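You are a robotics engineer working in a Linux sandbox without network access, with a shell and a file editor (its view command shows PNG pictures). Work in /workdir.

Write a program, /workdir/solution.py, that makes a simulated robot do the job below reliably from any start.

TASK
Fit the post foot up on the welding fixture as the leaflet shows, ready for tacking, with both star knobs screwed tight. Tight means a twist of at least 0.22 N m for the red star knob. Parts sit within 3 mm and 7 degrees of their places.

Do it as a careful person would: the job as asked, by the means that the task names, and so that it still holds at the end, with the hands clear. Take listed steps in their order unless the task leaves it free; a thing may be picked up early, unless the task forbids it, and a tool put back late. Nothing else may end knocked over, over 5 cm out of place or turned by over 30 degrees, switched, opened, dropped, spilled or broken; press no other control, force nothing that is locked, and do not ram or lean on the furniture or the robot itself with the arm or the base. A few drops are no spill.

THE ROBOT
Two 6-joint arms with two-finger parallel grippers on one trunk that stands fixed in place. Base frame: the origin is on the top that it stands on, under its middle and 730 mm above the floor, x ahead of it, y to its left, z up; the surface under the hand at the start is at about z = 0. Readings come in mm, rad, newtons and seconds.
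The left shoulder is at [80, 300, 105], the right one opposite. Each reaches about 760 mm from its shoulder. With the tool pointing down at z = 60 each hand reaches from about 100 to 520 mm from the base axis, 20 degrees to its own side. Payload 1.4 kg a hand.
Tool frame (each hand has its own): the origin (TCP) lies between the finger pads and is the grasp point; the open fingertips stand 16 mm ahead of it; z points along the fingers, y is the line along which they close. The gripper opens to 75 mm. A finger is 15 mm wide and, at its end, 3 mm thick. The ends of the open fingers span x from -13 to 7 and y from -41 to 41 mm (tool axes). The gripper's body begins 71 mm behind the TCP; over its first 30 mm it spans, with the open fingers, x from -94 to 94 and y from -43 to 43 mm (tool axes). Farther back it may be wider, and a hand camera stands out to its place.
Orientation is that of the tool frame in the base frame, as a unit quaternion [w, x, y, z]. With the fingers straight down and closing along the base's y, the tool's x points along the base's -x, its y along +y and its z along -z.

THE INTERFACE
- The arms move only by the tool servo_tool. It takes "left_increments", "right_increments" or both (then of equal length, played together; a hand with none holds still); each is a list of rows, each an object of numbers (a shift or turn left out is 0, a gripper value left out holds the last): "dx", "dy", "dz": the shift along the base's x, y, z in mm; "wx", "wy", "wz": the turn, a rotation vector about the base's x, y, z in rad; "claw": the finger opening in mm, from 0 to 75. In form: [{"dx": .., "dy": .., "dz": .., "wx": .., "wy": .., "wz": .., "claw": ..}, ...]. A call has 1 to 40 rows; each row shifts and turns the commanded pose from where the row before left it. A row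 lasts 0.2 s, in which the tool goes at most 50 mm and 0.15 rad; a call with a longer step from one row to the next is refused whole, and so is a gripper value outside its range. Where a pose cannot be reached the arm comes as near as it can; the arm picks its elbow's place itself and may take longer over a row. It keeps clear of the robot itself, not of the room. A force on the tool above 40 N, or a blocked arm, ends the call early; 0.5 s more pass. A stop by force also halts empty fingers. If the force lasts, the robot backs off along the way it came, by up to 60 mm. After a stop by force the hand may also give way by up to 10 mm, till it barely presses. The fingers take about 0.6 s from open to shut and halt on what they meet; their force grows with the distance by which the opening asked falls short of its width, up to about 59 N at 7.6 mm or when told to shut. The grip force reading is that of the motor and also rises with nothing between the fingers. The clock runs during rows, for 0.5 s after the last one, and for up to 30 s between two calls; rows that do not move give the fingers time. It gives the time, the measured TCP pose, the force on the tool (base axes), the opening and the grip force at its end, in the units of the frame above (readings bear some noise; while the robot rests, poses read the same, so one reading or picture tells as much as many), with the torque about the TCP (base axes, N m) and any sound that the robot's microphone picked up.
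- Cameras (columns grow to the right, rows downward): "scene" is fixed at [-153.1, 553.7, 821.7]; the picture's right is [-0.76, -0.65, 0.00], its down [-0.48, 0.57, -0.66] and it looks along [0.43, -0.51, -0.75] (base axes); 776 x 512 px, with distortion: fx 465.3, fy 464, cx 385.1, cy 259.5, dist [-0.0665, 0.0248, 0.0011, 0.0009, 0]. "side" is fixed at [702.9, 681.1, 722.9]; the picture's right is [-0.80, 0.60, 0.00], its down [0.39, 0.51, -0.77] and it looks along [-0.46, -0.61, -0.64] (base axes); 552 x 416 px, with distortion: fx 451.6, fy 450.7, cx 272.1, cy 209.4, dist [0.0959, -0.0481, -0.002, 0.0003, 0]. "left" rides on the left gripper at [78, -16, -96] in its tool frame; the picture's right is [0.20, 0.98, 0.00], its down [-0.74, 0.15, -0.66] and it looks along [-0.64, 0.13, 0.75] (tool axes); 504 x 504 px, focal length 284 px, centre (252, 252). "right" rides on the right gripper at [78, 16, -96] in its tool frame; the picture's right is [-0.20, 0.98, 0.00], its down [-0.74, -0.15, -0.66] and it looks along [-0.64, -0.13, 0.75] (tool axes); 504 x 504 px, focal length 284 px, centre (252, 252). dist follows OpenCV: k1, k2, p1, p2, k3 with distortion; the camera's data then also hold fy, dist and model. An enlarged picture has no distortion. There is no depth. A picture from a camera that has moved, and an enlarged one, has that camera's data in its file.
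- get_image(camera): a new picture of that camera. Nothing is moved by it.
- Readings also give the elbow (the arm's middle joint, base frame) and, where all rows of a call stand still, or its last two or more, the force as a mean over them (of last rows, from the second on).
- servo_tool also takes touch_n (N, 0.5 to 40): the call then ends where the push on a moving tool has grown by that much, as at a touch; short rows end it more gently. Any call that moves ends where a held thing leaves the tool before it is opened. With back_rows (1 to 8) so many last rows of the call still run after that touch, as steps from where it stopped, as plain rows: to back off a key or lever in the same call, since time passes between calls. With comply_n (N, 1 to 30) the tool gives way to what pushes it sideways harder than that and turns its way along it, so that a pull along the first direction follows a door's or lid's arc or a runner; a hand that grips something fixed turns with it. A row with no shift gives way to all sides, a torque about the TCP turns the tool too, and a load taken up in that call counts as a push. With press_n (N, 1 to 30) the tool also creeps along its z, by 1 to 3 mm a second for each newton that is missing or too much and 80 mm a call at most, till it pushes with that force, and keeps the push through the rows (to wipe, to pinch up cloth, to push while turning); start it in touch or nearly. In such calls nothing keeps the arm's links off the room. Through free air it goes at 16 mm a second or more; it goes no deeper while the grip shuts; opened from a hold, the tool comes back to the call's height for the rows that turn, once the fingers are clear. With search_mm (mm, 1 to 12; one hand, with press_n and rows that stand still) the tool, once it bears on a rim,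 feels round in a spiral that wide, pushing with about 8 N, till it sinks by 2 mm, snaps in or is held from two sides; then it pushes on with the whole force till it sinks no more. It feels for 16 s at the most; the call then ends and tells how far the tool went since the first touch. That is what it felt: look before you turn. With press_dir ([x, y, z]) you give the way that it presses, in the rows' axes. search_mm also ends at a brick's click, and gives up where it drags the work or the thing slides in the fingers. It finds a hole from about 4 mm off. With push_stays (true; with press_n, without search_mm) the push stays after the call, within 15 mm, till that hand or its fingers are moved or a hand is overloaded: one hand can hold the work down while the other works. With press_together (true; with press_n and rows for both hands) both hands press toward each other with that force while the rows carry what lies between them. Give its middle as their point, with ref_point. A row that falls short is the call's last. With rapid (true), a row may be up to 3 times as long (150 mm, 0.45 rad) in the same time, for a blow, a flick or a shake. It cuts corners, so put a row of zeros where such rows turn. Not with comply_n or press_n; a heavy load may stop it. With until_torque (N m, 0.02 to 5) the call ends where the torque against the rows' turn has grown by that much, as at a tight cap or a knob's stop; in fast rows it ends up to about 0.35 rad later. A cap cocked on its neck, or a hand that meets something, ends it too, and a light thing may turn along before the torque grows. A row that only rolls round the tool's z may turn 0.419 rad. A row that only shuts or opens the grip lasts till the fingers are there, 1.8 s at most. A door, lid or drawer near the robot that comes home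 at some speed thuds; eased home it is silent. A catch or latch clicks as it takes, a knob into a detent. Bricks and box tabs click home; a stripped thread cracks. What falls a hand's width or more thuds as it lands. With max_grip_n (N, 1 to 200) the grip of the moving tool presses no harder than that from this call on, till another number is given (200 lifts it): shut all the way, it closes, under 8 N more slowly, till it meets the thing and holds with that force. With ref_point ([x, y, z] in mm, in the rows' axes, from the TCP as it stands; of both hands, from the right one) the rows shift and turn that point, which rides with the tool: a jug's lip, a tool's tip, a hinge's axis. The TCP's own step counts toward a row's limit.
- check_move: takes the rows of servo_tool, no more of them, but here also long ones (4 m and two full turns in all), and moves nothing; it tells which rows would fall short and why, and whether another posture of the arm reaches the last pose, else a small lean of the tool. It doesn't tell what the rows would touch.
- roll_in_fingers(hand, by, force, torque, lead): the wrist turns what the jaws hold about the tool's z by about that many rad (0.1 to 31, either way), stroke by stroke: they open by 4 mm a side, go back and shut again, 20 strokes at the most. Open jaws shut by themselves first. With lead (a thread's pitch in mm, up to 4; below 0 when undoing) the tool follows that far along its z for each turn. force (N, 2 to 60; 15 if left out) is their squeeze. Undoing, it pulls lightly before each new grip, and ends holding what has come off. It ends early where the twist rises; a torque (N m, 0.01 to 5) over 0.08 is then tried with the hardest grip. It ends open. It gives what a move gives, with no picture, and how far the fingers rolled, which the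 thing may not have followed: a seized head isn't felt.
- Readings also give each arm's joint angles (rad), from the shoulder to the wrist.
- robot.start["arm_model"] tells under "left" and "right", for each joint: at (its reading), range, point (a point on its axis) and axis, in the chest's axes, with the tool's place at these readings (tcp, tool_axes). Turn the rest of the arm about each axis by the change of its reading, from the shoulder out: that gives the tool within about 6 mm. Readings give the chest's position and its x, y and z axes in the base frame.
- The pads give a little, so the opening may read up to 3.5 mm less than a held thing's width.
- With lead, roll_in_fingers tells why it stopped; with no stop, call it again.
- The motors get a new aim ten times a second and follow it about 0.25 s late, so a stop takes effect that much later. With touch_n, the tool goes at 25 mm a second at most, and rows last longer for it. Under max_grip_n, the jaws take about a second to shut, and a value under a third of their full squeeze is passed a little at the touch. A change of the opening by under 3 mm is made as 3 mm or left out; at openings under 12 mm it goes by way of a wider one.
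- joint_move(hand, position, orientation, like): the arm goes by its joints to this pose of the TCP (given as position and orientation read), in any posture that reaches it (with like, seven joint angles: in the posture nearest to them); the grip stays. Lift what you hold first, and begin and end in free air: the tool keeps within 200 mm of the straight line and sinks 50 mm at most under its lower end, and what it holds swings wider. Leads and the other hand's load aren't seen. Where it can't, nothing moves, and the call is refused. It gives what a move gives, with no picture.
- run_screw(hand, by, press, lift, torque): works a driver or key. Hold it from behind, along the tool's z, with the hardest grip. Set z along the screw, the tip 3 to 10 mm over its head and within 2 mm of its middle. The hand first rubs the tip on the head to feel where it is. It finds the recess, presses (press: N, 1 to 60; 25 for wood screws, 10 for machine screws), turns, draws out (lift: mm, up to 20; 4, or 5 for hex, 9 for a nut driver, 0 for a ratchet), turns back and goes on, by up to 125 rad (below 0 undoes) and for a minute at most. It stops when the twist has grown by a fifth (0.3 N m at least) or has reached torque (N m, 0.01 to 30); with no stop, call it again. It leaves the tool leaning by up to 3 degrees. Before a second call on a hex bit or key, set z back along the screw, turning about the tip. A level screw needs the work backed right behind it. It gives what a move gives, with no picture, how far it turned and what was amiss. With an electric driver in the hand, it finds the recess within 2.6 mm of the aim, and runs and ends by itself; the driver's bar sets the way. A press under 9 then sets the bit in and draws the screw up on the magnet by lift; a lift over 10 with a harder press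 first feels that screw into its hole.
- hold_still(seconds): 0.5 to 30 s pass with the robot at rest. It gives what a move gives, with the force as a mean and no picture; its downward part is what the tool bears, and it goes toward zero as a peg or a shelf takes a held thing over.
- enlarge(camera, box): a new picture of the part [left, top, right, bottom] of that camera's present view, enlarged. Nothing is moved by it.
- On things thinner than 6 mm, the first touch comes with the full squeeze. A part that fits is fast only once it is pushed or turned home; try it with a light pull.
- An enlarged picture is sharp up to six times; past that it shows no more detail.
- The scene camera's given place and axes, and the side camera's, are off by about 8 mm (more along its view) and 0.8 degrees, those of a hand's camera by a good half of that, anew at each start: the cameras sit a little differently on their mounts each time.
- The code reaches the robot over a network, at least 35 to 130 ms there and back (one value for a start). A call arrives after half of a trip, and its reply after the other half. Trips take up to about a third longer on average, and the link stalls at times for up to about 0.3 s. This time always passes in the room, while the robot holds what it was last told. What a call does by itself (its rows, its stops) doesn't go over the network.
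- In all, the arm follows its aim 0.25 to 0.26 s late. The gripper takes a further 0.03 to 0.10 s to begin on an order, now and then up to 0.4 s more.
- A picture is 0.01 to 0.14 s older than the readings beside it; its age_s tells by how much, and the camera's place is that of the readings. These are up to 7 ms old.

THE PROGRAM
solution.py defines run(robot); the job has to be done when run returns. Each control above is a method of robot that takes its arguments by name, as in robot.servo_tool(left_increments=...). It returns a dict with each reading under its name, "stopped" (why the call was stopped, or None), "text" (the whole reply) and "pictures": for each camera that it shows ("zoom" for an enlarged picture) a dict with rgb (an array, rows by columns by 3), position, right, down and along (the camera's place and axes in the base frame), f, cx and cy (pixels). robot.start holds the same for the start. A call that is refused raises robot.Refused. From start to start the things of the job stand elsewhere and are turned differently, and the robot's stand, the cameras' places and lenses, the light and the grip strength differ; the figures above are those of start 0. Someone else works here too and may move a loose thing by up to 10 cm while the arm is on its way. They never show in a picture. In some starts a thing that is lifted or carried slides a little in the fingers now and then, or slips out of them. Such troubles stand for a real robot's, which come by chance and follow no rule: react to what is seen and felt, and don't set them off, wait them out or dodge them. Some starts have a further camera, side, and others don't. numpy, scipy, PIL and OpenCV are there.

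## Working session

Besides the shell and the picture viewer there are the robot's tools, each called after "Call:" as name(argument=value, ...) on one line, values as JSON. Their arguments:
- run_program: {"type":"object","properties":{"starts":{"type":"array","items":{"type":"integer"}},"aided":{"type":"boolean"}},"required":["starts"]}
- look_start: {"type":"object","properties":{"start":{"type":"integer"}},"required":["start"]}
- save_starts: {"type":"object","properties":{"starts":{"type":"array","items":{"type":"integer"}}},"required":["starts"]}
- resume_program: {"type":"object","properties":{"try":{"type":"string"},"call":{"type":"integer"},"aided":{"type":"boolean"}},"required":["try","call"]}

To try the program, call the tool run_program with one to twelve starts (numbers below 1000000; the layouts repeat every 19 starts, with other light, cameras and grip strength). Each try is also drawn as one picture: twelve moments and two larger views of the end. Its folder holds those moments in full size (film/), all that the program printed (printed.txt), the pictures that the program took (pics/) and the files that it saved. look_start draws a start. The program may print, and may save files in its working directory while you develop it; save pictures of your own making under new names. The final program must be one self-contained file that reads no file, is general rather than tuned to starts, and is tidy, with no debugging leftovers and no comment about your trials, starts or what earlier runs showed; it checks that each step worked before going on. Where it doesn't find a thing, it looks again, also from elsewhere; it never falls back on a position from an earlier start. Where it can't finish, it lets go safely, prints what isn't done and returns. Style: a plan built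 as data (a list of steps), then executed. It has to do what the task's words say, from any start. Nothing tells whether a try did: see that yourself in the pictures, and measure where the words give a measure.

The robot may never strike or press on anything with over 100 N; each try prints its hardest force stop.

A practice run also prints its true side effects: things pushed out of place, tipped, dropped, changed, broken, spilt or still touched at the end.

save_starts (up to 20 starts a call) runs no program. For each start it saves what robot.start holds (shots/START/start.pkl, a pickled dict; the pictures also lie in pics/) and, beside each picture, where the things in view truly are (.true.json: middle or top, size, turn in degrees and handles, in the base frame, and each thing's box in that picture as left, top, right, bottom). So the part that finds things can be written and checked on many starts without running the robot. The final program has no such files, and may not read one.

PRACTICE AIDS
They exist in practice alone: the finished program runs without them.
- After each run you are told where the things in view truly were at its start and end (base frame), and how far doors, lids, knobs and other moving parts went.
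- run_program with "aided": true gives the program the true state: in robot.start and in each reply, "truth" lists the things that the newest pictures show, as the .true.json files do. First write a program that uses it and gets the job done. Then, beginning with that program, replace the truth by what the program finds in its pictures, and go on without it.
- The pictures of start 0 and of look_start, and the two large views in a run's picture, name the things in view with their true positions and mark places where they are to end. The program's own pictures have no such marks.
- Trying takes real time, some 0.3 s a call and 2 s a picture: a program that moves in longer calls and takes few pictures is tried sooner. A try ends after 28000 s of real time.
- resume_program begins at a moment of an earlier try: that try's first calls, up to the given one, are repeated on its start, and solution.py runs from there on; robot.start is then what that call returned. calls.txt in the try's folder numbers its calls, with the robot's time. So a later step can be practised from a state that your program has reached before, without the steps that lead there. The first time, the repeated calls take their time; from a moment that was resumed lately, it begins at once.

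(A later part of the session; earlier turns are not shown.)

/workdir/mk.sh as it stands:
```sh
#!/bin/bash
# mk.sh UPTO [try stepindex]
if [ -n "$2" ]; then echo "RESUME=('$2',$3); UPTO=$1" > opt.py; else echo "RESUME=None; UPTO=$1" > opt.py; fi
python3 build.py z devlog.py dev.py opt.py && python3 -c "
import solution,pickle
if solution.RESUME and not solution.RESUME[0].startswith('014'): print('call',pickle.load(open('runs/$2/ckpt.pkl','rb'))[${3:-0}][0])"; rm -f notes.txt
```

```bash
cd /workdir && cat src/i_find.py src/j_plan.py
```

```text
# ---------------------------------------------------------------- finding the parts

RACKED = [(SOLE, shift(115, -255, -10)), (CROWN, shift(115, -395, -10))] + [
    (kind, shift(x, y, z)) for x in (-33, 23) for kind, y, z in ((CHEEK, -265, -6), (WEB, -343, -18), (GUSSET, -414, -6))]
LOOSE = [KNOB, KNOB, STRAP, STRAP, POST, POST, PIN, PIN, PIPE, BAR, BAR]
SURE, LIKELY = .55, .45


def best_views(views, point, count):
    """The views that show the point largest, from different sides."""
    around = point + np.r_[np.c_[circle(12, sides=6), np.full(6, 6)], [[0, 0, 12]]]
    worth = np.array([view.sees(around).mean() * view.scale(point) for view in views])
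    sights, chosen = unit([view.eye - point for view in views]), []
    while len(chosen) < count and worth.max() > .3:
        best = int(np.argmax(worth))
        chosen.append(views[best])
        worth *= np.clip(np.linalg.norm(sights - sights[best], axis=1) * 1.5, .4, 1)
        worth[best] = 0
    return chosen


def evidence(view, colour, world):
    """For each pixel, whether it shows an unknown thing of that colour (None is grey), and whether it can tell."""
    if "hands" not in view.cache:
        view.cache["hands"] = view.hidden(view.hands)
    fitted = [thing for thing in world.things if thing.step]
    unlike = [thing for thing in fitted if not colour or thing.kind.colour != colour and (thing.kind, colour) != (KNOB, YELLOW)]
    screens = [(thing.shape, thing.T, 14. if thing.shape is LEAFLET else 2.) for thing in world.things if thing not in world.cell[:2] + unlike]
    tells = ~view.cache["hands"] & ~view.hidden(screens)
    if colour:
        return view.coloured(colour) & tells, tells
    gx, gy = view.slopes()
    known = sum(view.coloured(c).astype(np.uint8) for c in (GREEN, YELLOW, BLUE, RED))
    view.blockers = view.hands
    outline = Outline(view, [(thing.shape, thing.T) for thing in world.cell[:2] + fitted], SAME, 9999)
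    if len(outline.points):
        known[tuple(outline.project(SAME)[0].round().astype(int).T[::-1])] = 1
    zoom = view.f / 284
    energy = dot(gx, gx) + dot(gy, gy)
    edges = (energy > np.maximum(3, 1.5 * cv2.GaussianBlur(energy, (0, 0), 2))) & tells & (grown(known, 2 + 2 * zoom) == 0)
    return (grown(1 - grown(edges, 10 * zoom), 10 * zoom) == 0) & tells, tells


def grown(mask, radius):
    return (cv2.distanceTransform((mask == 0).astype(np.uint8), cv2.DIST_L2, 5) <= radius).astype(np.uint8)


def table_grid(world, step):
    """Points over the table, 9 mm above the furniture and the fitted parts, and which of them a hand can get to."""
    x, y = np.meshgrid(np.arange(-40, 680, step), np.arange(-760, 800, step), indexing="ij")
    points = np.dstack([x, y, np.zeros(x.shape)])
    free = Relief([thing for thing in world.things if not thing.kind]).ground(points) < 31
    points[..., 2] = Relief([thing for thing in world.things if not thing.kind or thing.step]).ground(points) + 9
    local = apply(inv(world.fixture), points)
    reach = np.min([np.linalg.norm(points[..., :2] - shoulder(hand)[:2], axis=2) for hand in SIDE], 0)
    free |= (np.abs(local[..., :2]) < 110).all(-1)
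    return points, (np.abs(local[..., 1]) < 605) & (local[..., 0] > -365) & free & (reach < 620) & (reach > 55)


def suspects(views, colour, world):
    """Patches of the table where most views show an unknown thing of that colour, the largest first."""
    points, usable = table_grid(world, 3.)
    votes, voters = np.zeros((2, usable.sum()))
    for view in views:
        shown, tells = view.odd = evidence(view, colour, world)
        uv = view.pixels(points[usable])
        weight = np.minimum(view.f / np.linalg.norm(points[usable] - view.eye, axis=1), 1.5) ** 2
        votes += weight * sample(shown.astype(np.float32), uv)
        voters += weight * sample(tells.astype(np.float32), uv)
    marked = np.zeros(usable.shape, np.uint8)
    marked[usable] = votes > .55 * voters + .12
    count, labels = cv2.connectedComponents(cv2.morphologyEx(marked, cv2.MORPH_CLOSE, np.ones((3, 3))))
    patches = [points[labels == label] for label in range(1, count)]
    return sorted((patch for patch in patches if len(patch) >= 6), key=len, reverse=True)


def backing(views, kind, T):
    """How much of a part at this pose lies on what the views show as unknown."""
    points, votes, voters = apply(T, kind.core), 0, 0
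    for view in views:
        uv = view.pixels(points[view.sees(points)])
        votes, voters = (total + sample(mask.astype(np.float32), uv).sum() for total, mask in zip((votes, voters), view.odd))
    return votes / (voters + .1 * len(points))


def rate(views, kind, fit, world):
    """Give a fit its merit: edges found, lying on something unknown, borne by something and not inside it."""
    middle, core, skin = (apply(fit.T, points) for points in (kind.shape.middle, kind.core, kind.skin))
    near = [thing for thing in world.things if norm(thing.middle - middle) < thing.shape.radius + kind.shape.radius + 20]
    inside, touch = (np.min([points[:, 2]] + [thing.shape.distance(apply(inv(thing.T), points)) for thing in near], 0)
                     for points in (core, skin))
    fit.merit = (fit.share + .08 * math.log(fit.length / sum(view.scale(middle) for view in views) / 135 + .01)
                 + .5 * min(backing(views, kind, fit.T) - .8, 0) - .006 * fit.surprise - 1.2 * np.mean(inside < -1)
                 - .04 * max(touch.min() - 4, -skin[:, 2].min() - 3, 0))
    return fit


def best_shift(views, kind, T, spots):
    """The score and pose of the best of the level shifts of T."""
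    nudges = np.c_[spots, np.zeros((len(spots), 4))]
    score = sum(Outline(view, [(kind.shape, SAME)], T, 70).scores(T, nudges, 2.2 * view.scale(T[:3, 3])) for view in views)
    return score.max(), nudge(T, nudges[np.argmax(score)])


def guesses(views, kind, rest, place, spots):
    """For each turn of a part that rests so on a level, the score and pose of its best shift from the place."""
    repeats = len(kind.symmetries) if abs(rest[2, 2]) > .99 else 1
    for yaw in range(0, 360 // repeats, 15 if kind.shape.radius < 50 else 8):
        T = turn(EZ, yaw) @ rest
        yield best_shift(views, kind, pose(place - apply(T, kind.shape.middle) * [1, 1, 0]) @ T, spots)


def top(scored, count):
    return sorted(scored, key=lambda pair: -pair[0])[:count]


def floors(patch):
    """The middle of the patch on each of the levels that a thing may rest on there."""
    levels = np.unique((np.percentile(patch[:, 2] - 9, [10, 80]) / 8).round() * 8)
    return [np.r_[patch.mean(0)[:2], level] for level in levels]


def identify(views, kind, patch, world):
    """The pose in which a part of this kind, resting on the patch, best fits the views."""
    views, doubt, fits = best_views(views, patch.mean(0), 4), spread(2.5, [5, 5, 6]), []
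    spots = np.unique((patch[:, None, :2] + circle(4, sides=4) - patch.mean(0)[:2]).reshape(-1, 2) // 3.5, axis=0) * 3.5 + 1.75
    for place, rest in itertools.product(floors(patch), kind.rests) if views else ():
        for _, T in top(guesses(views[:3], kind, rest, place, spots[::len(spots) // 250 + 1]), 3):
            fits.append(rate(views, kind, settle_on(views, kind, T, doubt), world))
    for fit in sorted(fits, key=lambda fit: -fit.merit)[:2]:
        T = best_shift(views[:3], kind, fit.T, disc(.7 * kind.shape.radius, 2.))[1]
        if norm(gap(fit.T, T)) > 3:
            fits.append(rate(views, kind, settle_on(views, kind, T, doubt), world))
    return max(fits, key=lambda fit: fit.merit, default=Fit(SAME))


def disc(radius, step):
    """A grid of level shifts within the radius."""
    spots = np.array(list(itertools.product(np.arange(-radius, radius, step), repeat=2)))
    return spots[np.linalg.norm(spots, axis=1) < radius]


def examine(views, kind, patch, world, rests):
    """The pose of a part at the patch that best fits enlarged pictures, each of which may be a little off."""
    spots, fits = disc(.6 * kind.shape.radius + 22, 3.), []
    for first in views[:2]:
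        sight, first.blockers = align(EZ, unit(first.eye - patch.mean(0))), []
        scored = [pair for place, rest in itertools.product(floors(patch), rests)
                  for pair in top(guesses([first], kind, rest, place, spots), 12 // len(rests) + 1)]
        world.unveil(views)
        alone = [settle_on([first], kind, T, spread([2.5, 2.5, 8], 8, sight), 2) for _, T in top(scored, 10)]
        for _, fit in top([(rate([first], kind, fit, world).merit, fit) for fit in alone], 3):
            each = [fit if view is first else settle_on([view], kind, fit.T, spread([2, 2, 6], 2, sight)) for view in views]
            middles = [apply(one.T, kind.shape.middle) for one in each]
            weights = [(one.length + 1) * (np.eye(3) - .96 * np.outer(*[unit(view.eye - middles[0])] * 2)) for one, view in zip(each, views)]
            middle = np.linalg.solve(sum(weights), sum(weight @ point for weight, point in zip(weights, middles)))
            agreed = Fit(pose(middle - apply(fit.T, kind.shape.middle)) @ fit.T, np.mean([one.share for one in each]), sum(one.length for one in each))
            agreed.surprise = sum(one.surprise for one in each if one is not fit)
            fits.append(rate(views, kind, agreed, world))
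    return max(fits, key=lambda fit: fit.merit)


def settle_on(views, kind, T, doubt, tries=3):
    """Fit a part near the pose T; its doubt is about its middle, and a round part keeps its turn."""
    middle = pose(kind.shape.middle)
    if kind.round:
        keep = np.eye(6) - .98 * np.outer(*[np.r_[0, 0, 0, T[:3, 2]]] * 2)
        doubt = keep @ doubt @ keep.T
    fit = locate(views, [(kind.shape, inv(middle))], T @ middle, doubt, tries)
    fit.surprise, fit.T = surprise(fit.T, T @ middle, doubt), fit.T @ inv(middle)
    return fit


def levelled(kind, T, relief):
    """The pose near T in which the part rests on a level top; None if it leans."""
    turns = yaws(360) if kind.round else kind.symmetries
    ups = (turns[:, None, :3, :3] @ kind.ups[:, :, None]).reshape(-1, 3) @ T[:3, :3].T
    up, middle = ups[np.argmax(ups[:, 2])], apply(T, kind.shape.middle)
    level = pose(middle, align(up, EZ)) @ pose(-middle) @ T
    height = apply(level, kind.shape.corners)[:, 2].min() - relief.ground(middle)
    return shift(z=-height) @ level if up[2] > math.cos(9 * DEG) and abs(height) < 5 else None


def fit_free(views, kind, fit, relief):
    """The fit of a free part, put level if the views allow that."""
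    level = levelled(kind, fit.T, relief)
    flat = fit if level is None else settle_on(views, kind, level, spread([2.5, 2.5, .04], [.05, .05, 4]))
    return flat if flat.share > fit.share - .12 else fit


def find_leaflet(views, world):
    foot = apply(world.fixture, [(240, y, 20 - DECK) for y in range(-330, 331, 30)])
    views = sorted(world.unveil(views), key=lambda view: -view.sees(foot).sum())[:7]
    fits = [locate(views, [(LEAFLET, SAME)], world.fixture @ shift(240, y, -DECK), spread([25, 18, .5], [.2, .6, 4.5]))
            for y in range(-160, 161, 40)]
    return max(fits, key=lambda fit: fit.share * fit.length ** .3)


def find_racked(views, world):
    """Look for the plates in their holders; the kinds of those that are not there."""
    things, missing = [world.add(kind.shape, world.fixture @ place, kind) for kind, place in RACKED], []
    for thing in things:
        doubt = spread([6, 6, 1], [.5, .5, 4]) if thing.kind in (SOLE, CROWN) else spread(1, 1.2)
        fit = settle_on(best_views(world.unveil(views, thing), thing.middle, 4), thing.kind, thing.T, doubt)
        thing.T, thing.depth, thing.merit = fit.T, 12. * (thing.kind not in (SOLE, CROWN)), fit.share
        if fit.share < .4:
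            world.things.remove(thing)
            missing.append(thing.kind)
    return missing


def find_loose(views, world, wanted, close_ups, near=None):
    """Look all over the views for parts of the wanted kinds, and closer where in doubt; the kinds not found."""
    wanted = list(wanted)

    def kinds():
        return [kind for kind in dict.fromkeys(wanted) if kind.colour == colour]

    def best(method, views, patch, *more):
        fits = [(method(world.unveil(views), kind, patch, world, *(getattr(kind, name) for name in more)), kind) for kind in kinds()]
        return max(fits, key=lambda pair: pair[0].merit)

    def accept(views, fit, kind):
        fit = fit_free(views, kind, settle_on(views, kind, fit.T, spread(1.5, 2)), world.relief())
        thing = world.add(kind.shape, fit.T, kind)
        thing.depth = min(max(world.relief(thing).ground(thing.middle) - apply(fit.T, kind.skin)[:, 2].min(), 0), 56)
        wanted.remove(kind)
        note("found", kind.name, thing.middle.round(), thing.T[2, 2].round(2))

    def look_closer(patch):
        closer = close_ups(patch.mean(0), 2 * max(kind.shape.radius for kind in kinds()) + 90)
        for view in closer:
            view.odd = evidence(view, colour, world)
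        for rests in ("rests", "tumbles") if closer else ():
            fit, kind = best(examine, closer, patch, rests)
            note("closer", rests, kind.name, patch.mean(0).round(), round(fit.share, 2), round(fit.merit, 2))
            if fit.merit > (SURE if rests == "rests" else LIKELY):
                accept(closer[:1], fit, kind)
                break
        keep(closer, [(kind.shape, fit.T)] if closer else [], patch=patch)

    for colour in dict.fromkeys(kind.colour for kind in sorted(wanted, key=lambda kind: not kind.colour)):
        patches, doubtful = suspects(views, colour, world), []
        patches.sort(key=lambda patch: (norm(patch.mean(0) - near) + 20 if near is not None else 1 + (patch[0, 0] < 30)) / len(patch) ** .3)
        patches = patches[:14]
        while patches and kinds():
            patch = patches.pop(0)
            fit, kind = best(identify, views, patch)
            note("patch", len(patch), patch.mean(0).round(), kind.name.split()[-1], round(fit.merit, 2))
            if fit.merit > (.5 if colour else .7):
                accept(best_views(world.unveil(views), apply(fit.T, kind.shape.middle), 3), fit, kind)
            elif fit.merit > (.3 if colour else .5):
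                look_closer(patch)
            else:
                doubtful.append((fit.merit, patch))
            rest = patch[world.things[-1].shape.distance(apply(inv(world.things[-1].T), patch)) > 12]
            patches += [rest] * (20 < len(rest) < len(patch))
        below = [] if near is None else [(.25, np.r_[near[:2], world.relief().ground(near) + 9][None])]
        for _, patch in top(doubtful + below, 5):
            if kinds():
                look_closer(patch)
    return wanted


# ---------------------------------------------------------------- choosing grasps and moves

PAD = np.array([(x, 0, z) for z in range(-11, 14, 2) for x in range(5, -12, -2) if x > -6.5 - (14 - z) * .85], float)
GAP, LIFT, BACK_OFF = 5., 22., 85.
PARKING_COST, PASSING_COST = 4., 9.
Move = collections.namedtuple("Move", "cost action arm tool grasp width more", defaults=[None] * 4)
SKEWS = np.array([shift(z=9) @ turn(EX, angle) @ shift(z=-9) for angle in (-24, -12, 12, 24)])


def hand_distance(hand, opening, points):
    """How far points in the tool's frame are from the hand."""
    camera = np.linalg.norm(points - apply(MOUNTS[hand], (0, 0, -12)), axis=-1) - 24
    return np.min([fingers_shape(round(opening)).distance(points), body_shape(round(opening)).distance(points), camera], 0)


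@functools.lru_cache(None)
def grasps(kind):
    """The ways to hold a part: tool poses in its frame, the widths gripped, and costs that rise as the pads bear less."""
    table = []
    for axis, width, points in kind.grips:
        sides = (1,) if len(kind.symmetries) > 1 and not axis[2] else (1, -1)
        for point, side, angle, depth in itertools.product(points, sides, range(0, 360, 10), (16.5, 13, 10, 6, 1)):
            z = rot(axis * angle * DEG) @ (EX if axis[2] else -EZ)
            G = pose(point - depth * z, np.array([cross(axis * side, z), axis * side, z]).T)
            bearing = PAD[np.all([kind.shape.distance(apply(G, PAD + EY * s * (width / 2 - 1.2))) < 0 for s in (1, -1)], 0)]
            if len(bearing) >= 9 and hand_distance("left", width + 2 * GAP, apply(inv(G), kind.skin[::3])).min() > 3:
                leverage = norm(apply(G, bearing.mean(0)) - kind.shape.middle)
                table.append((G, width, 14 / len(bearing) + 2 / bearing.std(0).max() + leverage / 60 + 2 * (depth > 14)))
    return tuple(np.array(column) for column in zip(*table))


def strain(*postures):
    """The cost of postures by their nearness to the joints' stops."""
    margin = np.min([slack(q) for q in postures], 0)
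    return np.where(margin > .045, .08 / (np.abs(margin) + .02), np.inf)


class Holds:
    """Ways for one arm to hold a part, each with the cost of its moves so far and the first one's tool pose and grasp."""

    def __init__(self, arm, kind, G, width, cost, first=None):
        keep = np.isfinite(cost)
        self.arm, self.kind, self.G, self.width, self.cost = arm, kind, G[keep], width[keep], cost[keep]
        self.first, self.least = None if first is None else first[keep], cost.min(initial=np.inf)

    def dearer(self, extra, first=None):
        return Holds(self.arm, self.kind, self.G, self.width, self.cost + extra, self.first if first is None else first)

    def through(self, T, rise, relief, watched=False, skew=SAME):
        """Those of them with which the part can be at the pose T, and that much above it."""
        arm, held = self.arm, self.kind.symmetries[:, None] @ self.G
        tools = T @ held @ skew
        q = arm.solve(tools)
        tilt = np.arccos(np.clip(-tools[..., 2, 2], -1, 1))
        costs = np.where(tilt < 1.75, strain(q, arm.solve(shift(z=rise) @ tools)) + tilt ** 2, np.inf)
        costs += (5 if watched else 1.5) * np.maximum(.55 + tools[..., 2, :3] @ arm.mount[:3, 2], 0)
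        others = arm.other.rods(arm.other.rest if watched else arm.other.home)
        for width in np.unique(self.width):
            chosen = np.isfinite(costs) & (self.width == width)
            if chosen.any():
                costs[chosen] += np.array([np.inf, 1.2, .3, 0])[arm.room(q[chosen], width + 2 * GAP, relief, others=others)]
        best, each = costs.argmin(0), np.arange(len(self.G))
        return self.dearer(costs[best, each], np.stack([tools, held], 2)[best, each] if self.first is None else None)

    def move(self, action):
        if not len(self.G):
            return Move(np.inf, action, self.arm)
        best = self.cost.argmin()
        return Move(self.least, action, self.arm, *self.first[best], self.width[best])


def parkings(kind, world, relief):
    """Free places between the arms to put a part down, with the depth to which it goes in."""
    F = world.fixture
    slots = [(F @ step.place, step.depth) for step in PLAN if step.kind is kind and kind in (GUSSET, CHEEK, WEB)]
    places = [(T, depth) for T, depth in slots if relief.ground(T[:3, 3]) < T[2, 3] + 2]
    if kind in (BAR, POST, PIN):
        spots = [shift(x, y) @ turn(EZ, yaw) for y in range(-150, 151, 30) for x, yaw in
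                 (((-60, 90), (60, 90), (-30, 0)) if kind is BAR else ((-60, 0), (60, 0)))]
        spots = [(F @ T, 13., DECK) for T in spots if np.abs(apply(T, kind.shape.corners)[:, 1]).max() < 165]
    else:
        rests = kind.rests[:2 if kind is GUSSET else 1]
        spots = [(shift(x, y) @ turn(EZ, yaw) @ rest, 0., 0.) for x in range(130, 470, 35) for y in range(-120, 121, 40)
                 for rest in rests for yaw in range(0, 360 // (len(kind.symmetries) if rest[2, 2] > .9 else 1), 45)]
    for T, depth, level in sorted(spots, key=lambda spot: max(norm(spot[0][:3, 3] - shoulder(hand)) for hand in SIDE)):
        outline = (apply(T, kind.skin)[:, None] + np.c_[circle(6, sides=4), np.zeros(4)]).reshape(-1, 3)
        if relief.height(outline).max() < level + 6 and len(places) < (8 if kind.round else 32):
            places.append((T, depth))
    return places


MEETINGS = np.array([pose((x, 0, z), from_quaternion(q)) for x, z in ((250, 230), (330, 230), (290, 290))
                     for q in unit(np.random.default_rng(2).normal(size=(1200, 4)))])


def hands_apart(giver, A, giver_width, taker, B, taker_width):
    """How far two hands at the poses A and B stay from each other as they come and go."""
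    least = np.inf
    for out_a, out_b in ((0, 0), (0, 18), (18, 0), (0, 45), (45, 0)):
        relative = inv(A @ shift(z=-out_a)) @ B @ shift(z=-out_b)
        for one, width, two, width_two, T in ((giver, giver_width, taker, taker_width, relative),
                                              (taker, taker_width, giver, giver_width, inv(relative))):
            points = apply(T, hand_points(two.hand, round(width_two + GAP))[0][::2])
            least = min(least, hand_distance(one.hand, width + GAP, points).min() - GAP / 2)
            if least < 2:
                return least
    return least


def passing(givers, takers, relief, action):
    """The best way to pass the part in the air from one of the givers' holds to one of the takers'."""
    giver, taker, kind = givers.arm, takers.arm, givers.kind
    best, dice = Move(np.inf, action, giver), np.random.default_rng(3)
    if not len(givers.G) or not len(takers.G):
        return best
    a, b, s = (dice.integers(len(table), size=6000) for table in (givers.G, takers.G, kind.symmetries))
    a, b, s = np.unique([a, b, s], axis=1)
    A, B = givers.G[a], kind.symmetries[s] @ takers.G[b]
    costs = givers.cost[a] + takers.cost[b] + PASSING_COST
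    pads = np.linalg.norm(apply(A, [(0, 0, 8)]) - apply(B, [(0, 0, 8)]), axis=2)[:, 0]
    awkward = 2 * np.maximum(dot(A[:, :3, 2], B[:, :3, 2]) + .3, 0) + np.maximum(24 - pads, 0) / 4
    tried, places = 0, MEETINGS @ pose(-kind.shape.middle)
    for i in np.argsort(costs + awkward + dice.uniform(0, 1, len(a)))[:1200]:
        widths = givers.width[a[i]], takers.width[b[i]]
        apart = hands_apart(giver, A[i], widths[0], taker, B[i], widths[1])
        if apart < 2:
            continue
        hands = (giver, places @ A[i], widths[0]), (taker, places @ B[i], widths[1])
        postures = [(arm.solve(tools), arm.solve(tools @ shift(z=-BACK_OFF))) for arm, tools, _ in hands]
        total = costs[i] + 6 / min(apart, 12) + sum(strain(*pair) for pair in postures)
        total += sum(1.5 * np.maximum(tools[:, :3, 2] @ [0, SIDE[arm.hand], .7] + .6, 0) for arm, tools, _ in hands)
        for m in np.argsort(total)[:3]:
            if total[m] < best.cost and all(arm.room(np.array([q[m] for q in own]), width + 2 * GAP, relief,
                                                     others=arm.other.rods(others[0][m])[:4]).min() == 3
                                            for (arm, _, width), own, others in zip(hands, postures, postures[::-1])):
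                first = (hands[0][1][m], A[i]) if givers.first is None else givers.first[a[i]]
                best = Move(total[m], action, giver, *first, widths[0], (B[i], widths[1]))
        tried += 1
        if tried > 60:
            break
    return best


def next_move(arms, world, thing, goal, depth, straight, failures=0):
    """The first move on the cheapest way to get a part to its goal: at once, by putting it down for a new
    grasp, or by passing it from hand to hand. A straight grasp at the goal is one along the part's axis."""
    kind, holder, relief = thing.kind, thing.holder, world.relief(thing)
    G, width, cost = grasps(kind)
    every = [Holds(arm, kind, G, width, cost + np.random.default_rng(failures).uniform(0, max(failures - 1, 0), len(G))) for arm in arms]

    def finishing(holds):
        if straight:
            rolls = np.mean(slack(holds.arm.solve(goal @ shift(z=30) @ DOWN @ yaws(72))) > .06)
            holds = holds.dearer(np.where((holds.G[:, 2, 2] > -.995) | (rolls < .25), np.inf, 40 * max(.6 - rolls, 0)))
        return holds.through(goal, depth + 8, relief, True)

    def cheapest(moves):
        return min(moves, key=lambda move: move.cost)

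    def action(name):
        return name if holder else "pick"

    if holder:
        starts = [Holds(holder, kind, holder.meant[None], np.array([holder.width]), np.zeros(1))]
    else:
        starts = [holds.through(thing.T, max(LIFT, thing.depth + 6), relief) for holds in every]
        if not any(len(holds.G) for holds in starts):
            starts = [holds.through(thing.T, LIFT, relief, skew=skew).dearer(6 * abs(skew[1, 2])) for holds in every for skew in SKEWS]
    best = cheapest(finishing(holds).move(action("seat")) for holds in starts)
    if best.cost < min(holds.least for holds in starts) + PARKING_COST + 2:
        return best
    ends, stops = [finishing(holds) for holds in every], []
    for T, sunk_in in parkings(kind, world, relief):
        arrive = cheapest(holds.through(T, sunk_in + 8, relief, True).move(action("park")) for holds in starts)
        leave = min(holds.through(T, LIFT, relief).least for holds in ends)
        stops.append((arrive._replace(more=sunk_in), leave, T, sunk_in))
        best = cheapest([best, stops[-1][0]._replace(cost=arrive.cost + leave + PARKING_COST)])
    if best.cost < min(holds.least for holds in starts) + min(holds.least for holds in ends) + PASSING_COST:
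        return best
    best = cheapest([best] + [passing(givers, takers, relief, action("hand_over"))
                              for givers in starts for takers in ends if takers.arm is not givers.arm])
    if np.isfinite(best.cost):
        return best
    for _, leave, T, sunk_in in sorted(stops, key=lambda stop: stop[1])[:2]:
        for givers in starts:
            takers = every[arms.index(givers.arm.other)].through(T, sunk_in + 8, relief, True).dearer(leave + PARKING_COST)
            best = cheapest([best, passing(givers, takers, relief, action("hand_over"))])
    for arrive, _, T, _ in sorted(stops, key=lambda stop: stop[0].cost)[:4]:
        for holds, takers in zip(every, ends[::-1]):
            onward = passing(holds.through(T, LIFT, relief), takers, relief, "pick")
            best = cheapest([best, arrive._replace(cost=arrive.cost + PARKING_COST + onward.cost)])
    return best
```

```bash
cd /workdir && cat src/k_steps.py src/l_work.py src/m_main.py
```

```text
# ---------------------------------------------------------------- the plan

class Step:
    """A part's place on the fixture, how far it slides down into it, the kinds of parts that guide it there,
    and the twist to which it is screwed."""

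    def __init__(self, kind, x, y, z, yaw=0, depth=13., guides=(), twist=0.):
        self.kind, self.place = kind, shift(x, y, z) @ turn(EZ, yaw)
        self.depth, self.guides, self.twist = depth, guides, twist
        self.name = f"the {kind.name} at ({x}, {y})"


PLAN = [
    Step(BAR, 0, 30, 0), Step(BAR, 0, -30, 0),
    Step(POST, 0, 120, 0), Step(POST, 0, -120, 0),
    Step(PIN, 0, 60, 0), Step(PIN, 0, -60, 0),
    Step(SOLE, 0, 0, 14, depth=18.),
    Step(STRAP, 0, 90, 22, depth=20.), Step(STRAP, 0, -90, 22, yaw=180, depth=20.),
    Step(KNOB, 0, 90, 34, depth=8., twist=.42), Step(KNOB, 0, -90, 34, depth=8., twist=.42),
    Step(GUSSET, 0, 35, 22, yaw=180, depth=7., guides=(SOLE,)), Step(GUSSET, 0, -35, 22, depth=7., guides=(SOLE,)),
    Step(CHEEK, 15, 0, 22, depth=7., guides=(SOLE,)), Step(CHEEK, -15, 0, 22, depth=7., guides=(SOLE,)),
    Step(WEB, 0, 17, 22, yaw=90, depth=50., guides=(CHEEK,)), Step(WEB, 0, -17, 22, yaw=90, depth=50., guides=(CHEEK,)),
    Step(CROWN, 0, 0, 72, depth=9., guides=(WEB,)),
    Step(PIPE, 0, 0, 22, depth=56., guides=(CROWN,)),
]


# ---------------------------------------------------------------- handling the parts

ENTERED, PATIENCE = .5, 7
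PITCH, LOBE, WIDE, GRIP_HEIGHT = 1.25, 60, 52, 21.5


class Fitter:
    """Carries out the steps: takes parts up, brings them to their places and checks each move."""

    def __init__(self, arms, world, survey):
        self.arms, self.world, self.survey = arms, world, survey

    def fitted(self):
        return [thing for thing in self.world.things if thing.step]

    def goal(self, step):
        """The step's place, moved as far as the parts that guide it are off theirs."""
        F = self.world.fixture
        goal = F @ step.place
        guides = [thing for thing in self.fitted() if thing.kind in step.guides]
        if not guides:
            return goal
        marks = apply(goal, box(-15, 15, -15, 15) @ np.eye(2, 3)) + EZ * step.depth
        moved = np.mean([apply(thing.T @ inv(nearest_like(thing.kind, F @ thing.step.place, thing.T)), marks) for thing in guides], 0)
        was, now = ((points - points.mean(0)) @ [1, 1j, 0] for points in (marks, moved))
        return nudge(goal, np.r_[(moved - marks).mean(0)[:2], 0, 0, 0, np.angle(now @ was.conj())])

    # -------- looking

    def bearings(self, view, *without):
        """Put the camera where the fixture and what stands on it show it to be; the motion that undoes this."""
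        world, F = self.world, self.world.fixture
        fitted = [thing for thing in self.fitted() if thing not in without]
        group = LANDMARKS + [(thing.shape, inv(F) @ thing.T) for thing in fitted]
        A = lever(F[:3, 3] - view.eye)
        fit = locate(world.unveil([view], *world.cell[:2], *fitted), group, F, A @ spread(1.2, .3) @ A.T)
        drift = fit.T @ inv(F) if fit.share > .4 else SAME
        view.T = inv(drift) @ view.T
        note("bear", round(fit.share, 2), round(fit.length))
        return drift

    def feel(self, arm):
        """Check by the opening that the fingers still hold their load."""
        if not self.holds(arm):
            raise Trouble(f"the {arm.load.name} is not in the {arm.hand} hand")

    def see_load(self, arm, views, drift=SAME, widely=False):
        """Measure how the load lies in the fingers: near where it was felt, unless it has plainly slid."""
        thing, tool = arm.load, inv(drift) @ arm.tool()
        T, axes, spin = tool @ inv(arm.grasp), tool[:3, :3], 15 if thing.kind is KNOB else .8
        self.world.unveil(views, thing)
        fit = settle_on(views, thing.kind, T, spread([1.2, .5, 1.2], [.7, 1, spin], axes))
        wide = settle_on(views, thing.kind, T, spread([4, .7, 4], [1.5, 9, spin + 1], axes), 5)
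        note("narrow/wide", round(fit.share, 2), round(wide.share, 2))
        if wide.share > fit.share + (.02 if widely else .3 if thing.kind is BAR else .12):
            fit = wide
        note("load", round(fit.share, 2), round(fit.length), fmt(gap(inv(arm.grasp), inv(tool) @ fit.T)))
        keep(views, [(thing.shape, fit.T)])
        if fit.share < .3:
            raise Trouble(f"the {thing.name} does not show in the {arm.hand} hand")
        arm.grasp = inv(fit.T) @ tool
        thing.T = arm.tool() @ inv(arm.grasp)

    def both_views(self, arm, point, span, *without):
        """Pictures of a place on the fixture from this hand and from the resting one, and this hand's drift."""
        views = [arm.look(point, span), arm.other.look(point, span + 30)]
        drift, _ = [self.bearings(view, *without) for view in views]
        return views, drift

    # -------- moves

    def take(self, arm, thing, T, grasp, width):
        """Shut the fingers on a part at the pose T; they square it up and bring it to their middle."""
        off = gap(inv(grasp), inv(arm.tool()) @ T) @ lever(-inv(grasp)[:3, 3]).T
        arm.set_claw(0)
        note("grip", round(arm.opening - width, 1), fmt(off))
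        if not -5.5 < arm.opening - width < 3 or arm.opening < 1.2:
            raise Trouble(f"the {arm.hand} hand missed the {thing.name}")
        arm.load, arm.meant, arm.width, thing.holder = thing, grasp, width, arm
        arm.grasp = grasp @ inv(nudge(SAME, off * [1, 0, 1, 0, 1, 0]))

    def let_go(self, arm):
        thing, arm.load = arm.load, None
        if thing.holder is arm:
            thing.holder = None
        arm.set_claw(max(arm.width + 2 * GAP, 14))

    def pick(self, thing, move, step):
        arm, world, kind = move.arm, self.world, thing.kind
        relative, top = inv(thing.T) @ move.tool, apply(thing.T, thing.shape.corners)[:, 2].max()
        hover = max(top + 14 - apply(move.tool, (0, 0, 14))[2], 24)
        arm.other.give_way(arm.solve(move.tool))
        arm.travel(arm.raised(arm.solve(move.tool), hover), claw=max(move.width + 2 * GAP, 14), landing=True)
        view = arm.look(thing.middle, 2 * thing.shape.radius + 60)
        world.unveil([view], thing)
        fit = settle_on([view], kind, thing.T, spread([2.5, 2.5, .6 if thing.depth else 1], [1.5, 1.5, 4]))
        fit = fit_free([view], kind, fit, world.relief(thing))
        note("seen", round(fit.share, 2), round(fit.length), fmt(gap(thing.T, fit.T)))
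        keep([view], [(thing.shape, fit.T)])
        if fit.share < .35:
            raise Trouble(f"the {thing.name} is not where it was")
        thing.T = fit.T
        tool = thing.T @ relative
        way = unit(EZ - tool[:3, 1] * tool[2, 1])
        near = arm.solve(pose(way * 15) @ tool)
        if norm(gap(tool, move.tool)[:2]) > 3:
            arm.glide(arm.raised(near, hover - 15), landing=True)
        arm.follow(arm.line(arm.aim, near, 8.) + arm.line(near, arm.solve(tool), 6.), landing=True)
        if norm(arm.miss[:3]) > 2.2:
            arm.glide(arm.solve(tool), landing=True, free=False)
        self.take(arm, thing, thing.T, move.grasp, move.width)
        arm.glide(arm.solve(shift(z=max(LIFT, thing.depth + 6)) @ tool), 6., landing=kind.mass > .3)
        thing.depth = 0.
        self.feel(arm)

    def probe(self, arm, goal, depth, drift, threaded):
        """Dip the load again and again where its hole most likely is; the drift with which it went in, if it did."""
        thing, touches = arm.load, []
        heights = apply(goal, thing.shape.corners)[:, 2]
        foot = thing.shape.corners[heights < heights.min() + .2].mean(0)
        spots = np.dstack(np.meshgrid(*[np.arange(-3, 3.1, .25)] * 2))
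        belief = np.exp(-dot(spots, spots) / 1.) + .06 * np.exp(-dot(spots, spots) / 5.)

        def posture(height):
            return arm.solve(drift @ shift(*spot, depth + height) @ goal @ arm.grasp)

        def landed():
            return apply(inv(drift) @ thing.T, foot) - apply(goal, foot) - EZ * depth

        for _ in range(5 if threaded else 10):
            spot = spots.reshape(-1, 2)[np.argmax(cv2.GaussianBlur(belief, (0, 0), 2.4))]
            level = np.median(touches) if touches else 0
            arm.dip(posture(max(level, 0) + 4), posture(-min(depth + 1, 10)))
            touch = landed()
            if -ENTERED * min(depth, 10) < touch[2] < min(level, 0) - 1 and not threaded:
                arm.glide(posture(-min(depth, 10)), landing=True, free=False)
            note("dip", spot, touch.round(1), landed()[2].round(1))
            if self.catches(arm) if threaded else landed()[2] < -ENTERED * min(depth, 10):
                return pose(landed() * [1, 1, 0]) @ drift
            arm.allow_for(np.r_[(.75 if norm(touch[:2] - spot) > 2 else .45) * (touch[:2] - spot), 0, 0, 0, 0])
            belief *= 1 - .85 * np.exp(-(np.linalg.norm(spots - touch[:2], axis=2) / .8) ** 3)
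            touches.append(touch[2])

    def lower(self, arm, goal, depth, threaded):
        """Aim the load at the goal by both hands' cameras and feel it into its hole; the hand's drift."""
        thing, drift, felt = arm.load, SAME, arm.grasp

        def posture(height):
            return arm.solve(drift @ shift(z=depth + height) @ goal @ arm.grasp)

        arm.other.stand_by()
        arm.travel(posture(17))
        for attempt in range(4):
            arm.allow_for(arm.dip(posture(17 - 4 * bool(attempt)), posture(10 - 3 * bool(attempt))))
            self.feel(arm)
            views, drift = self.both_views(arm, thing.middle - 5 * EZ, 2 * thing.shape.radius + 80)
            arm.grasp = felt
            self.see_load(arm, views, drift, widely=attempt % 2)
            entered = self.probe(arm, goal, depth, drift, threaded) if depth else drift
            if entered is not None:
                return entered
        arm.glide(posture(17))
        raise Trouble(f"the {thing.name} would not go in")

    def put(self, thing, move, goal, depth, twist=0.):
        arm = move.arm
        goal = nearest_like(thing.kind, goal, move.tool @ inv(arm.meant))
        drift = self.lower(arm, goal, depth, bool(twist))
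        if twist:
            self.screw(arm, (drift @ goal)[2, 3], depth, twist)
            goal = pose(goal[:3, 3], plumb(arm.tool() @ DOWN)[:3, :3])
        else:
            arm.glide(arm.solve(drift @ shift(z=-3 if depth else -1) @ goal @ arm.grasp), 5., landing=True, free=False)
            note("down", round((inv(drift) @ thing.T)[2, 3] - goal[2, 3], 1), arm.force)
        self.let_go(arm)
        thing.T, thing.depth = goal, depth
        arm.glide(arm.raised(arm.aim, 35), 7.)
        if not self.sits(arm, thing, goal):
            raise Trouble(f"the {thing.name} does not sit in its place")

    def sits(self, arm, thing, goal):
        """Whether both hands' cameras show the part at the goal; if so, note just where it is."""
        views, _ = self.both_views(arm, apply(goal, thing.shape.middle), 2 * thing.shape.radius + 80, thing)
        fit = settle_on(self.world.unveil(views, thing), thing.kind, goal, spread([1, 1, 2], [2, 2, 15 if thing.kind is KNOB else 1.5]))
        off = gap(goal, fit.T)
        note("sits", round(fit.share, 2), round(fit.length), fmt(off))
        keep(views, [(thing.shape, fit.T)])
        if fit.share < .4 or norm(off[:2]) > 2.5 or not -3.5 < off[2] < 2.5 or norm(off[3:5]) > 5 * DEG:
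            return False
        thing.T = settle_on(views, thing.kind, nudge(goal, off * [1, 1, 0, 0, 0, 1]), spread([.5, .5, .03], [.05, .05, 1])).T
        return True

    def catches(self, arm):
        """Give the knob a short turn on its stud, and tell by a light pull whether the thread has taken it."""
        centre = plumb(arm.tool())
        end = min(arm.sweep(centre, arm.width, self.world.relief(), arm.other.rods())[1], LOBE)
        for start, stop in ((0, end - LOBE), (end - LOBE, end))[end == LOBE:]:
            arm.roll(shift(z=-4) @ centre, start, stop)
        arm.trace([shift(z=height) @ centre @ turn(EZ, end) for height in (0, 3, 6, 9)])
        note("pull", round(arm.tool()[2, 3] - centre[2, 3], 1))
        return arm.tool()[2, 3] < centre[2, 3] + 3.5 and self.holds(arm)

    def screw(self, arm, seat, travel, twist):
        """Run the knob down to the height seat by strokes, then turn it on in small steps until it holds the twist."""
        centre = plumb(arm.tool())
        arm.trace([centre @ shift(z=depth) for depth in (-2, -1, 0)])
        arm.other.rest_at(arm.other.home)
        angle, turned, small_steps, tight = 0., 0., 0, 0
        centre[2, 3] = seat + travel + GRIP_HEIGHT
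        first, last = arm.sweep(centre, WIDE, self.world.relief(), arm.other.rods())
        note("sweep", first, last)

        def rolled(near):
            return near + rotvec((inv(centre @ turn(EZ, near)) @ arm.tool())[:3, :3])[2] / DEG

        while tight < 2:
            if turned * PITCH / 360 > travel + 4 or last - first < LOBE + 10:
                raise Trouble("the knob does not get tight")
            here = centre @ shift(z=min(turned * PITCH / 360, travel))
            if last - angle < (5 if small_steps else 15) or not turned:
                now = rolled(angle)
                angle = now - LOBE * max((now - first) // LOBE, 0)
                arm.set_claw(WIDE)
                arm.roll(here, now, angle, 14, rapid=True)
                arm.set_claw(0)
            end, stopped = angle + 5 if small_steps else last, None
            if small_steps:
                arm.roll(here, angle, end)
            else:
                far = turned * PITCH / 360 < travel - 2.5
                stopped = arm.roll(here, angle, end, 14 if far else 7, PITCH, rapid=far, until_torque=twist)
                end = rolled((angle + end) / 2) if stopped else end
            tight = tight + 1 if small_steps and arm.twist > twist else 0
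            small_steps = 10 if stopped or arm.twist > twist / 2 else max(small_steps - 1, 0)
            turned, angle = turned + max(end - angle, 1), end
            note(f"{turned:.0f}:{arm.twist}/{arm.opening:.0f}", *([(arm.tool()[:3, 3] - here[:3, 3]).round()] if not small_steps else []))

    def seat(self, thing, move, step):
        self.put(thing, move, self.goal(step), step.depth, step.twist)
        thing.step = step

    def park(self, thing, move, step):
        self.put(thing, move, move.tool @ inv(move.arm.meant), move.more)

    def hand_over(self, thing, move, step):
        giver, taker, (grasp, width) = move.arm, move.arm.other, move.more
        place, back = move.tool @ inv(giver.meant), shift(z=-BACK_OFF)
        taker.rest_at(taker.home)
        giver.travel(giver.solve(move.tool @ back))
        taker.travel(taker.solve(place @ grasp @ back), claw=max(width + 2 * GAP, 14))
        giver.settle(giver.solve(move.tool))
        self.feel(giver)
        self.see_load(giver, [giver.look(thing.middle, 2 * thing.shape.radius + 50)])
        try:
            seen = thing.T
            for distance in (42, 22):
                taker.glide(taker.solve(seen @ grasp @ shift(z=-distance)), landing=True)
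                view = taker.look(thing.middle, 2 * thing.shape.radius + 50)
                fit = settle_on(self.world.unveil([view], thing), thing.kind, seen, spread(1.5, 1.))
                note("other", round(fit.share, 2), fmt(gap(thing.T, fit.T)))
                keep([view], [(thing.shape, fit.T)])
                seen = fit.T if fit.share > .4 else seen
            taker.glide(taker.solve(seen @ grasp), 5., landing=True)
            note("at", fmt(gap(seen @ grasp, taker.tool())))
            self.take(taker, thing, seen, grasp, width)
            self.let_go(giver)
        finally:
            empty = giver if thing.holder is taker else taker
            empty.set_claw(max(empty.opening, (width if empty is taker else giver.width) + 2 * GAP, 14))
            empty.glide(empty.solve(empty.tool(empty.aim) @ back), 7.)
        taker.glide(taker.solve(place @ grasp @ back))
        giver.rest_at(giver.home)
        self.feel(taker)

    def set_down(self, thing):
        """Lay the load on a free spot of the table just as it is held."""
        arm, relief = thing.holder, self.world.relief()
        tool, spots = arm.tool(arm.aim), self.survey.table()
        low = apply(tool @ inv(arm.grasp), thing.shape.corners)[:, 2].min()
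        spots = spots[relief.wide.ravel()[relief.cells(spots)] < 12]
        tools = np.array([pose((x, y, tool[2, 3] - low + 3), rot(EZ * yaw) @ tool[:3, :3]) for x, y, _ in spots for yaw in (0, -.6, .6)])
        q = arm.solve(tools)
        cost = strain(q, arm.solve(shift(z=LIFT) @ tools)) + np.linalg.norm(tools[:, :2, 3] - (250, 0), axis=1) / 100
        for i in np.argsort(cost)[:40]:
            if np.isfinite(cost[i]) and arm.room(q[i:i + 1], arm.width + 2 * GAP, relief)[0]:
                arm.travel(q[i], landing=True)
                self.let_go(arm)
                arm.glide(arm.raised(arm.aim, 50), 7.)
                return
        raise Trouble(f"there is no room to put the {thing.name} down")

    def holds(self, arm):
        return -5.5 < arm.opening - arm.width < 3 and arm.opening > 1.2

    def free_hands(self):
        """Put down what the hands still hold, open them and lift them clear."""
        for arm in self.arms:
            if arm.load and self.holds(arm):
                self.set_down(arm.load)
            elif arm.load:
                self.let_go(arm)
            elif arm.opening < 60:
                arm.set_claw(max(arm.opening + 2 * GAP, 14))
            if arm.tool()[2, 3] < 130:
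                arm.glide(arm.raised(arm.aim, 50), 7.)

    def recover(self, thing, step, arm):
        """After a trouble: free the hands and find out where the part now is."""
        self.free_hands()
        goal = nearest_like(thing.kind, self.goal(step), thing.T)
        if norm((thing.T - goal)[:2, 3]) < 8 and not step.twist and self.sits(arm, thing, goal):
            thing.step = step
            return thing
        self.world.things.remove(thing)
        return self.survey.search(thing.kind, thing.middle)

    def choose(self, step):
        """Of the free parts of the step's kind, the one farthest to its side."""
        side = step.place[1, 3] + step.place[0, 3]
        free = [thing for thing in self.world.things if thing.kind is step.kind and not thing.step]
        return max(free, key=lambda thing: (thing.middle[1] + .1 * thing.middle[0]) * side) if free else self.survey.search(step.kind)

    def carry_out(self, step):
        """Bring a part of the step's kind to its place, trying anew after each trouble."""
        thing, arm, failures, lost = None, self.arms[0], 0, False
        while not (thing and thing.step):
            try:
                if thing not in self.world.things:
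                    thing, lost = self.choose(step), False
                if lost:
                    thing, lost = self.recover(thing, step, arm), False
                    continue
                move = next_move(self.arms, self.world, thing, self.goal(step), step.depth, bool(step.twist), failures)
                if not np.isfinite(move.cost):
                    raise Trouble(f"there is no way to move the {thing.name}")
                note("\n" + move.action, thing.name, move.arm.hand, round(move.cost, 1))
                arm = move.arm
                getattr(self, move.action)(thing, move, step)
            except Trouble as trouble:
                note("\nTROUBLE", trouble)
                failures += 1
                if failures > PATIENCE:
                    raise
                lost = thing is not None and (failures % 2 == 0 or not (thing.holder and self.holds(thing.holder)))


def nearest_like(kind, T, near):
    """Of the poses in which the part looks just as at T, the one turned most like the pose near."""
    turns = T @ (yaws(360) if kind.round else kind.symmetries)
    return turns[np.argmax((turns[:, :3, :3] * near[:3, :3]).sum((1, 2)))]


def run(robot):
    world = World()
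    arms = [Arm(robot, hand, world) for hand in SIDE]
    arms[0].other, arms[1].other = arms[1], arms[0]
    survey = Survey(arms, world)
    fitter = Fitter(arms, world, survey)
    to_do = list(PLAN)
    try:
        survey.explore()
        while to_do:
            fitter.carry_out(to_do[0])
            to_do.pop(0)
    except Trouble as trouble:
        print(f"Stopped, for {trouble}. Not fitted:", "; ".join(step.name for step in to_do))
    for withdraw in [fitter.free_hands] + [arm.stand_by for arm in arms]:
        try:
            withdraw()
        except Trouble as trouble:
            print(f"The hands could not be drawn back, for {trouble}.")
```

```bash
cd /workdir && ./mk.sh 0 && cat nt.sh fs.py kv.py t1.py
```

```text
#!/bin/bash
# nt.sh [run] [width]: notes without bearings
r=${1:--}; [ "$r" = "-" ] && r=$(ls -d runs/* | tail -1)
sed 's/bear [0-9.]* [0-9]*; //g; s/  */ /g; s/\[ /[/g; s/ \]/]/g' $r/notes.txt | cut -c1-${2:-600}; echo; date
from sh import *
run=sys.argv[1] if sys.argv[1]!='-' else last(); ids=eval(sys.argv[2]); sz=int(sys.argv[3]) if len(sys.argv)>3 else 336
sheet([cv2.resize(cv2.imread(f'{run}/fit{i:03d}.jpg')[:,:,::-1],(sz,sz),interpolation=cv2.INTER_AREA) for i in ids],min(len(ids),1344//sz),labels=list(ids))
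from dbg import *
KINDS={k.name:k for k in (BAR,POST,PIN,SOLE,STRAP,KNOB,GUSSET,CHEEK,WEB,CROWN,PIPE)}
class R0: start=pickle.load(open('shots/0/start.pkl','rb'))
def mkview(d,arms,key='jpg'):
    T=d['T']; v=View(dict(rgb=cv2.imdecode(d[key],1),f=d['f'],cx=d['c'][0]+.5,cy=d['c'][1]+.5,position=T[:3,3],right=T[:3,0],down=T[:3,1],along=T[:3,2]))
    a=arms[d['hand']=='right']
    if 'errors' in d: a.set_errors(d['errors'][0]); a.other.set_errors(d['errors'][1])
    a.q,a.other.q,a.opening,a.other.opening=d['q'],d['oq'],d['op'],d['oop']
    v.arm=a; v.q=d['q']; v.hands=v.blockers=a.blockers()+a.other.blockers(6); v.d=d; return v
def newworld():
    w=World(); arms=[Arm(R0,h,w) for h in SIDE]; arms[0].other,arms[1].other=arms[1],arms[0]; return w,arms
def kept(run,ids=None):
    K=pickle.load(open(f'runs/{run}/kept.pkl','rb')); w,arms=newworld()
    return [mkview(K[i],arms) for i in (range(len(K)) if ids is None else ids)]
from sv import *
import json
for s in range(19):
    out={}
    for f in glob.glob(f'shots/{s}/pics/*.true.json'):
        J=json.load(open(f)); J=J if isinstance(J,list) else J.get('things',J)
        for t in J:
            if 'centre' in t: out[(t['name'],tuple(np.round(t['centre'])))]=t
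    F=np.array([t['centre'] for t in out.values() if 'sole' in t['name']][0])-[115,-255,0]
    print(s,F[:2],' '.join(f"{t['name'].split()[-1]}({t['centre'][0]:.0f},{t['centre'][1]:.0f}"+(f",t{t['tilt']}" if t['tilt']>2 else '')+(f",z{t['foot_top_z'][0]:.0f}" if t['foot_top_z'][0]>1 else '')+')' for t in sorted(out.values(),key=lambda t:t['name']) if 'plate' not in t['name']))
```

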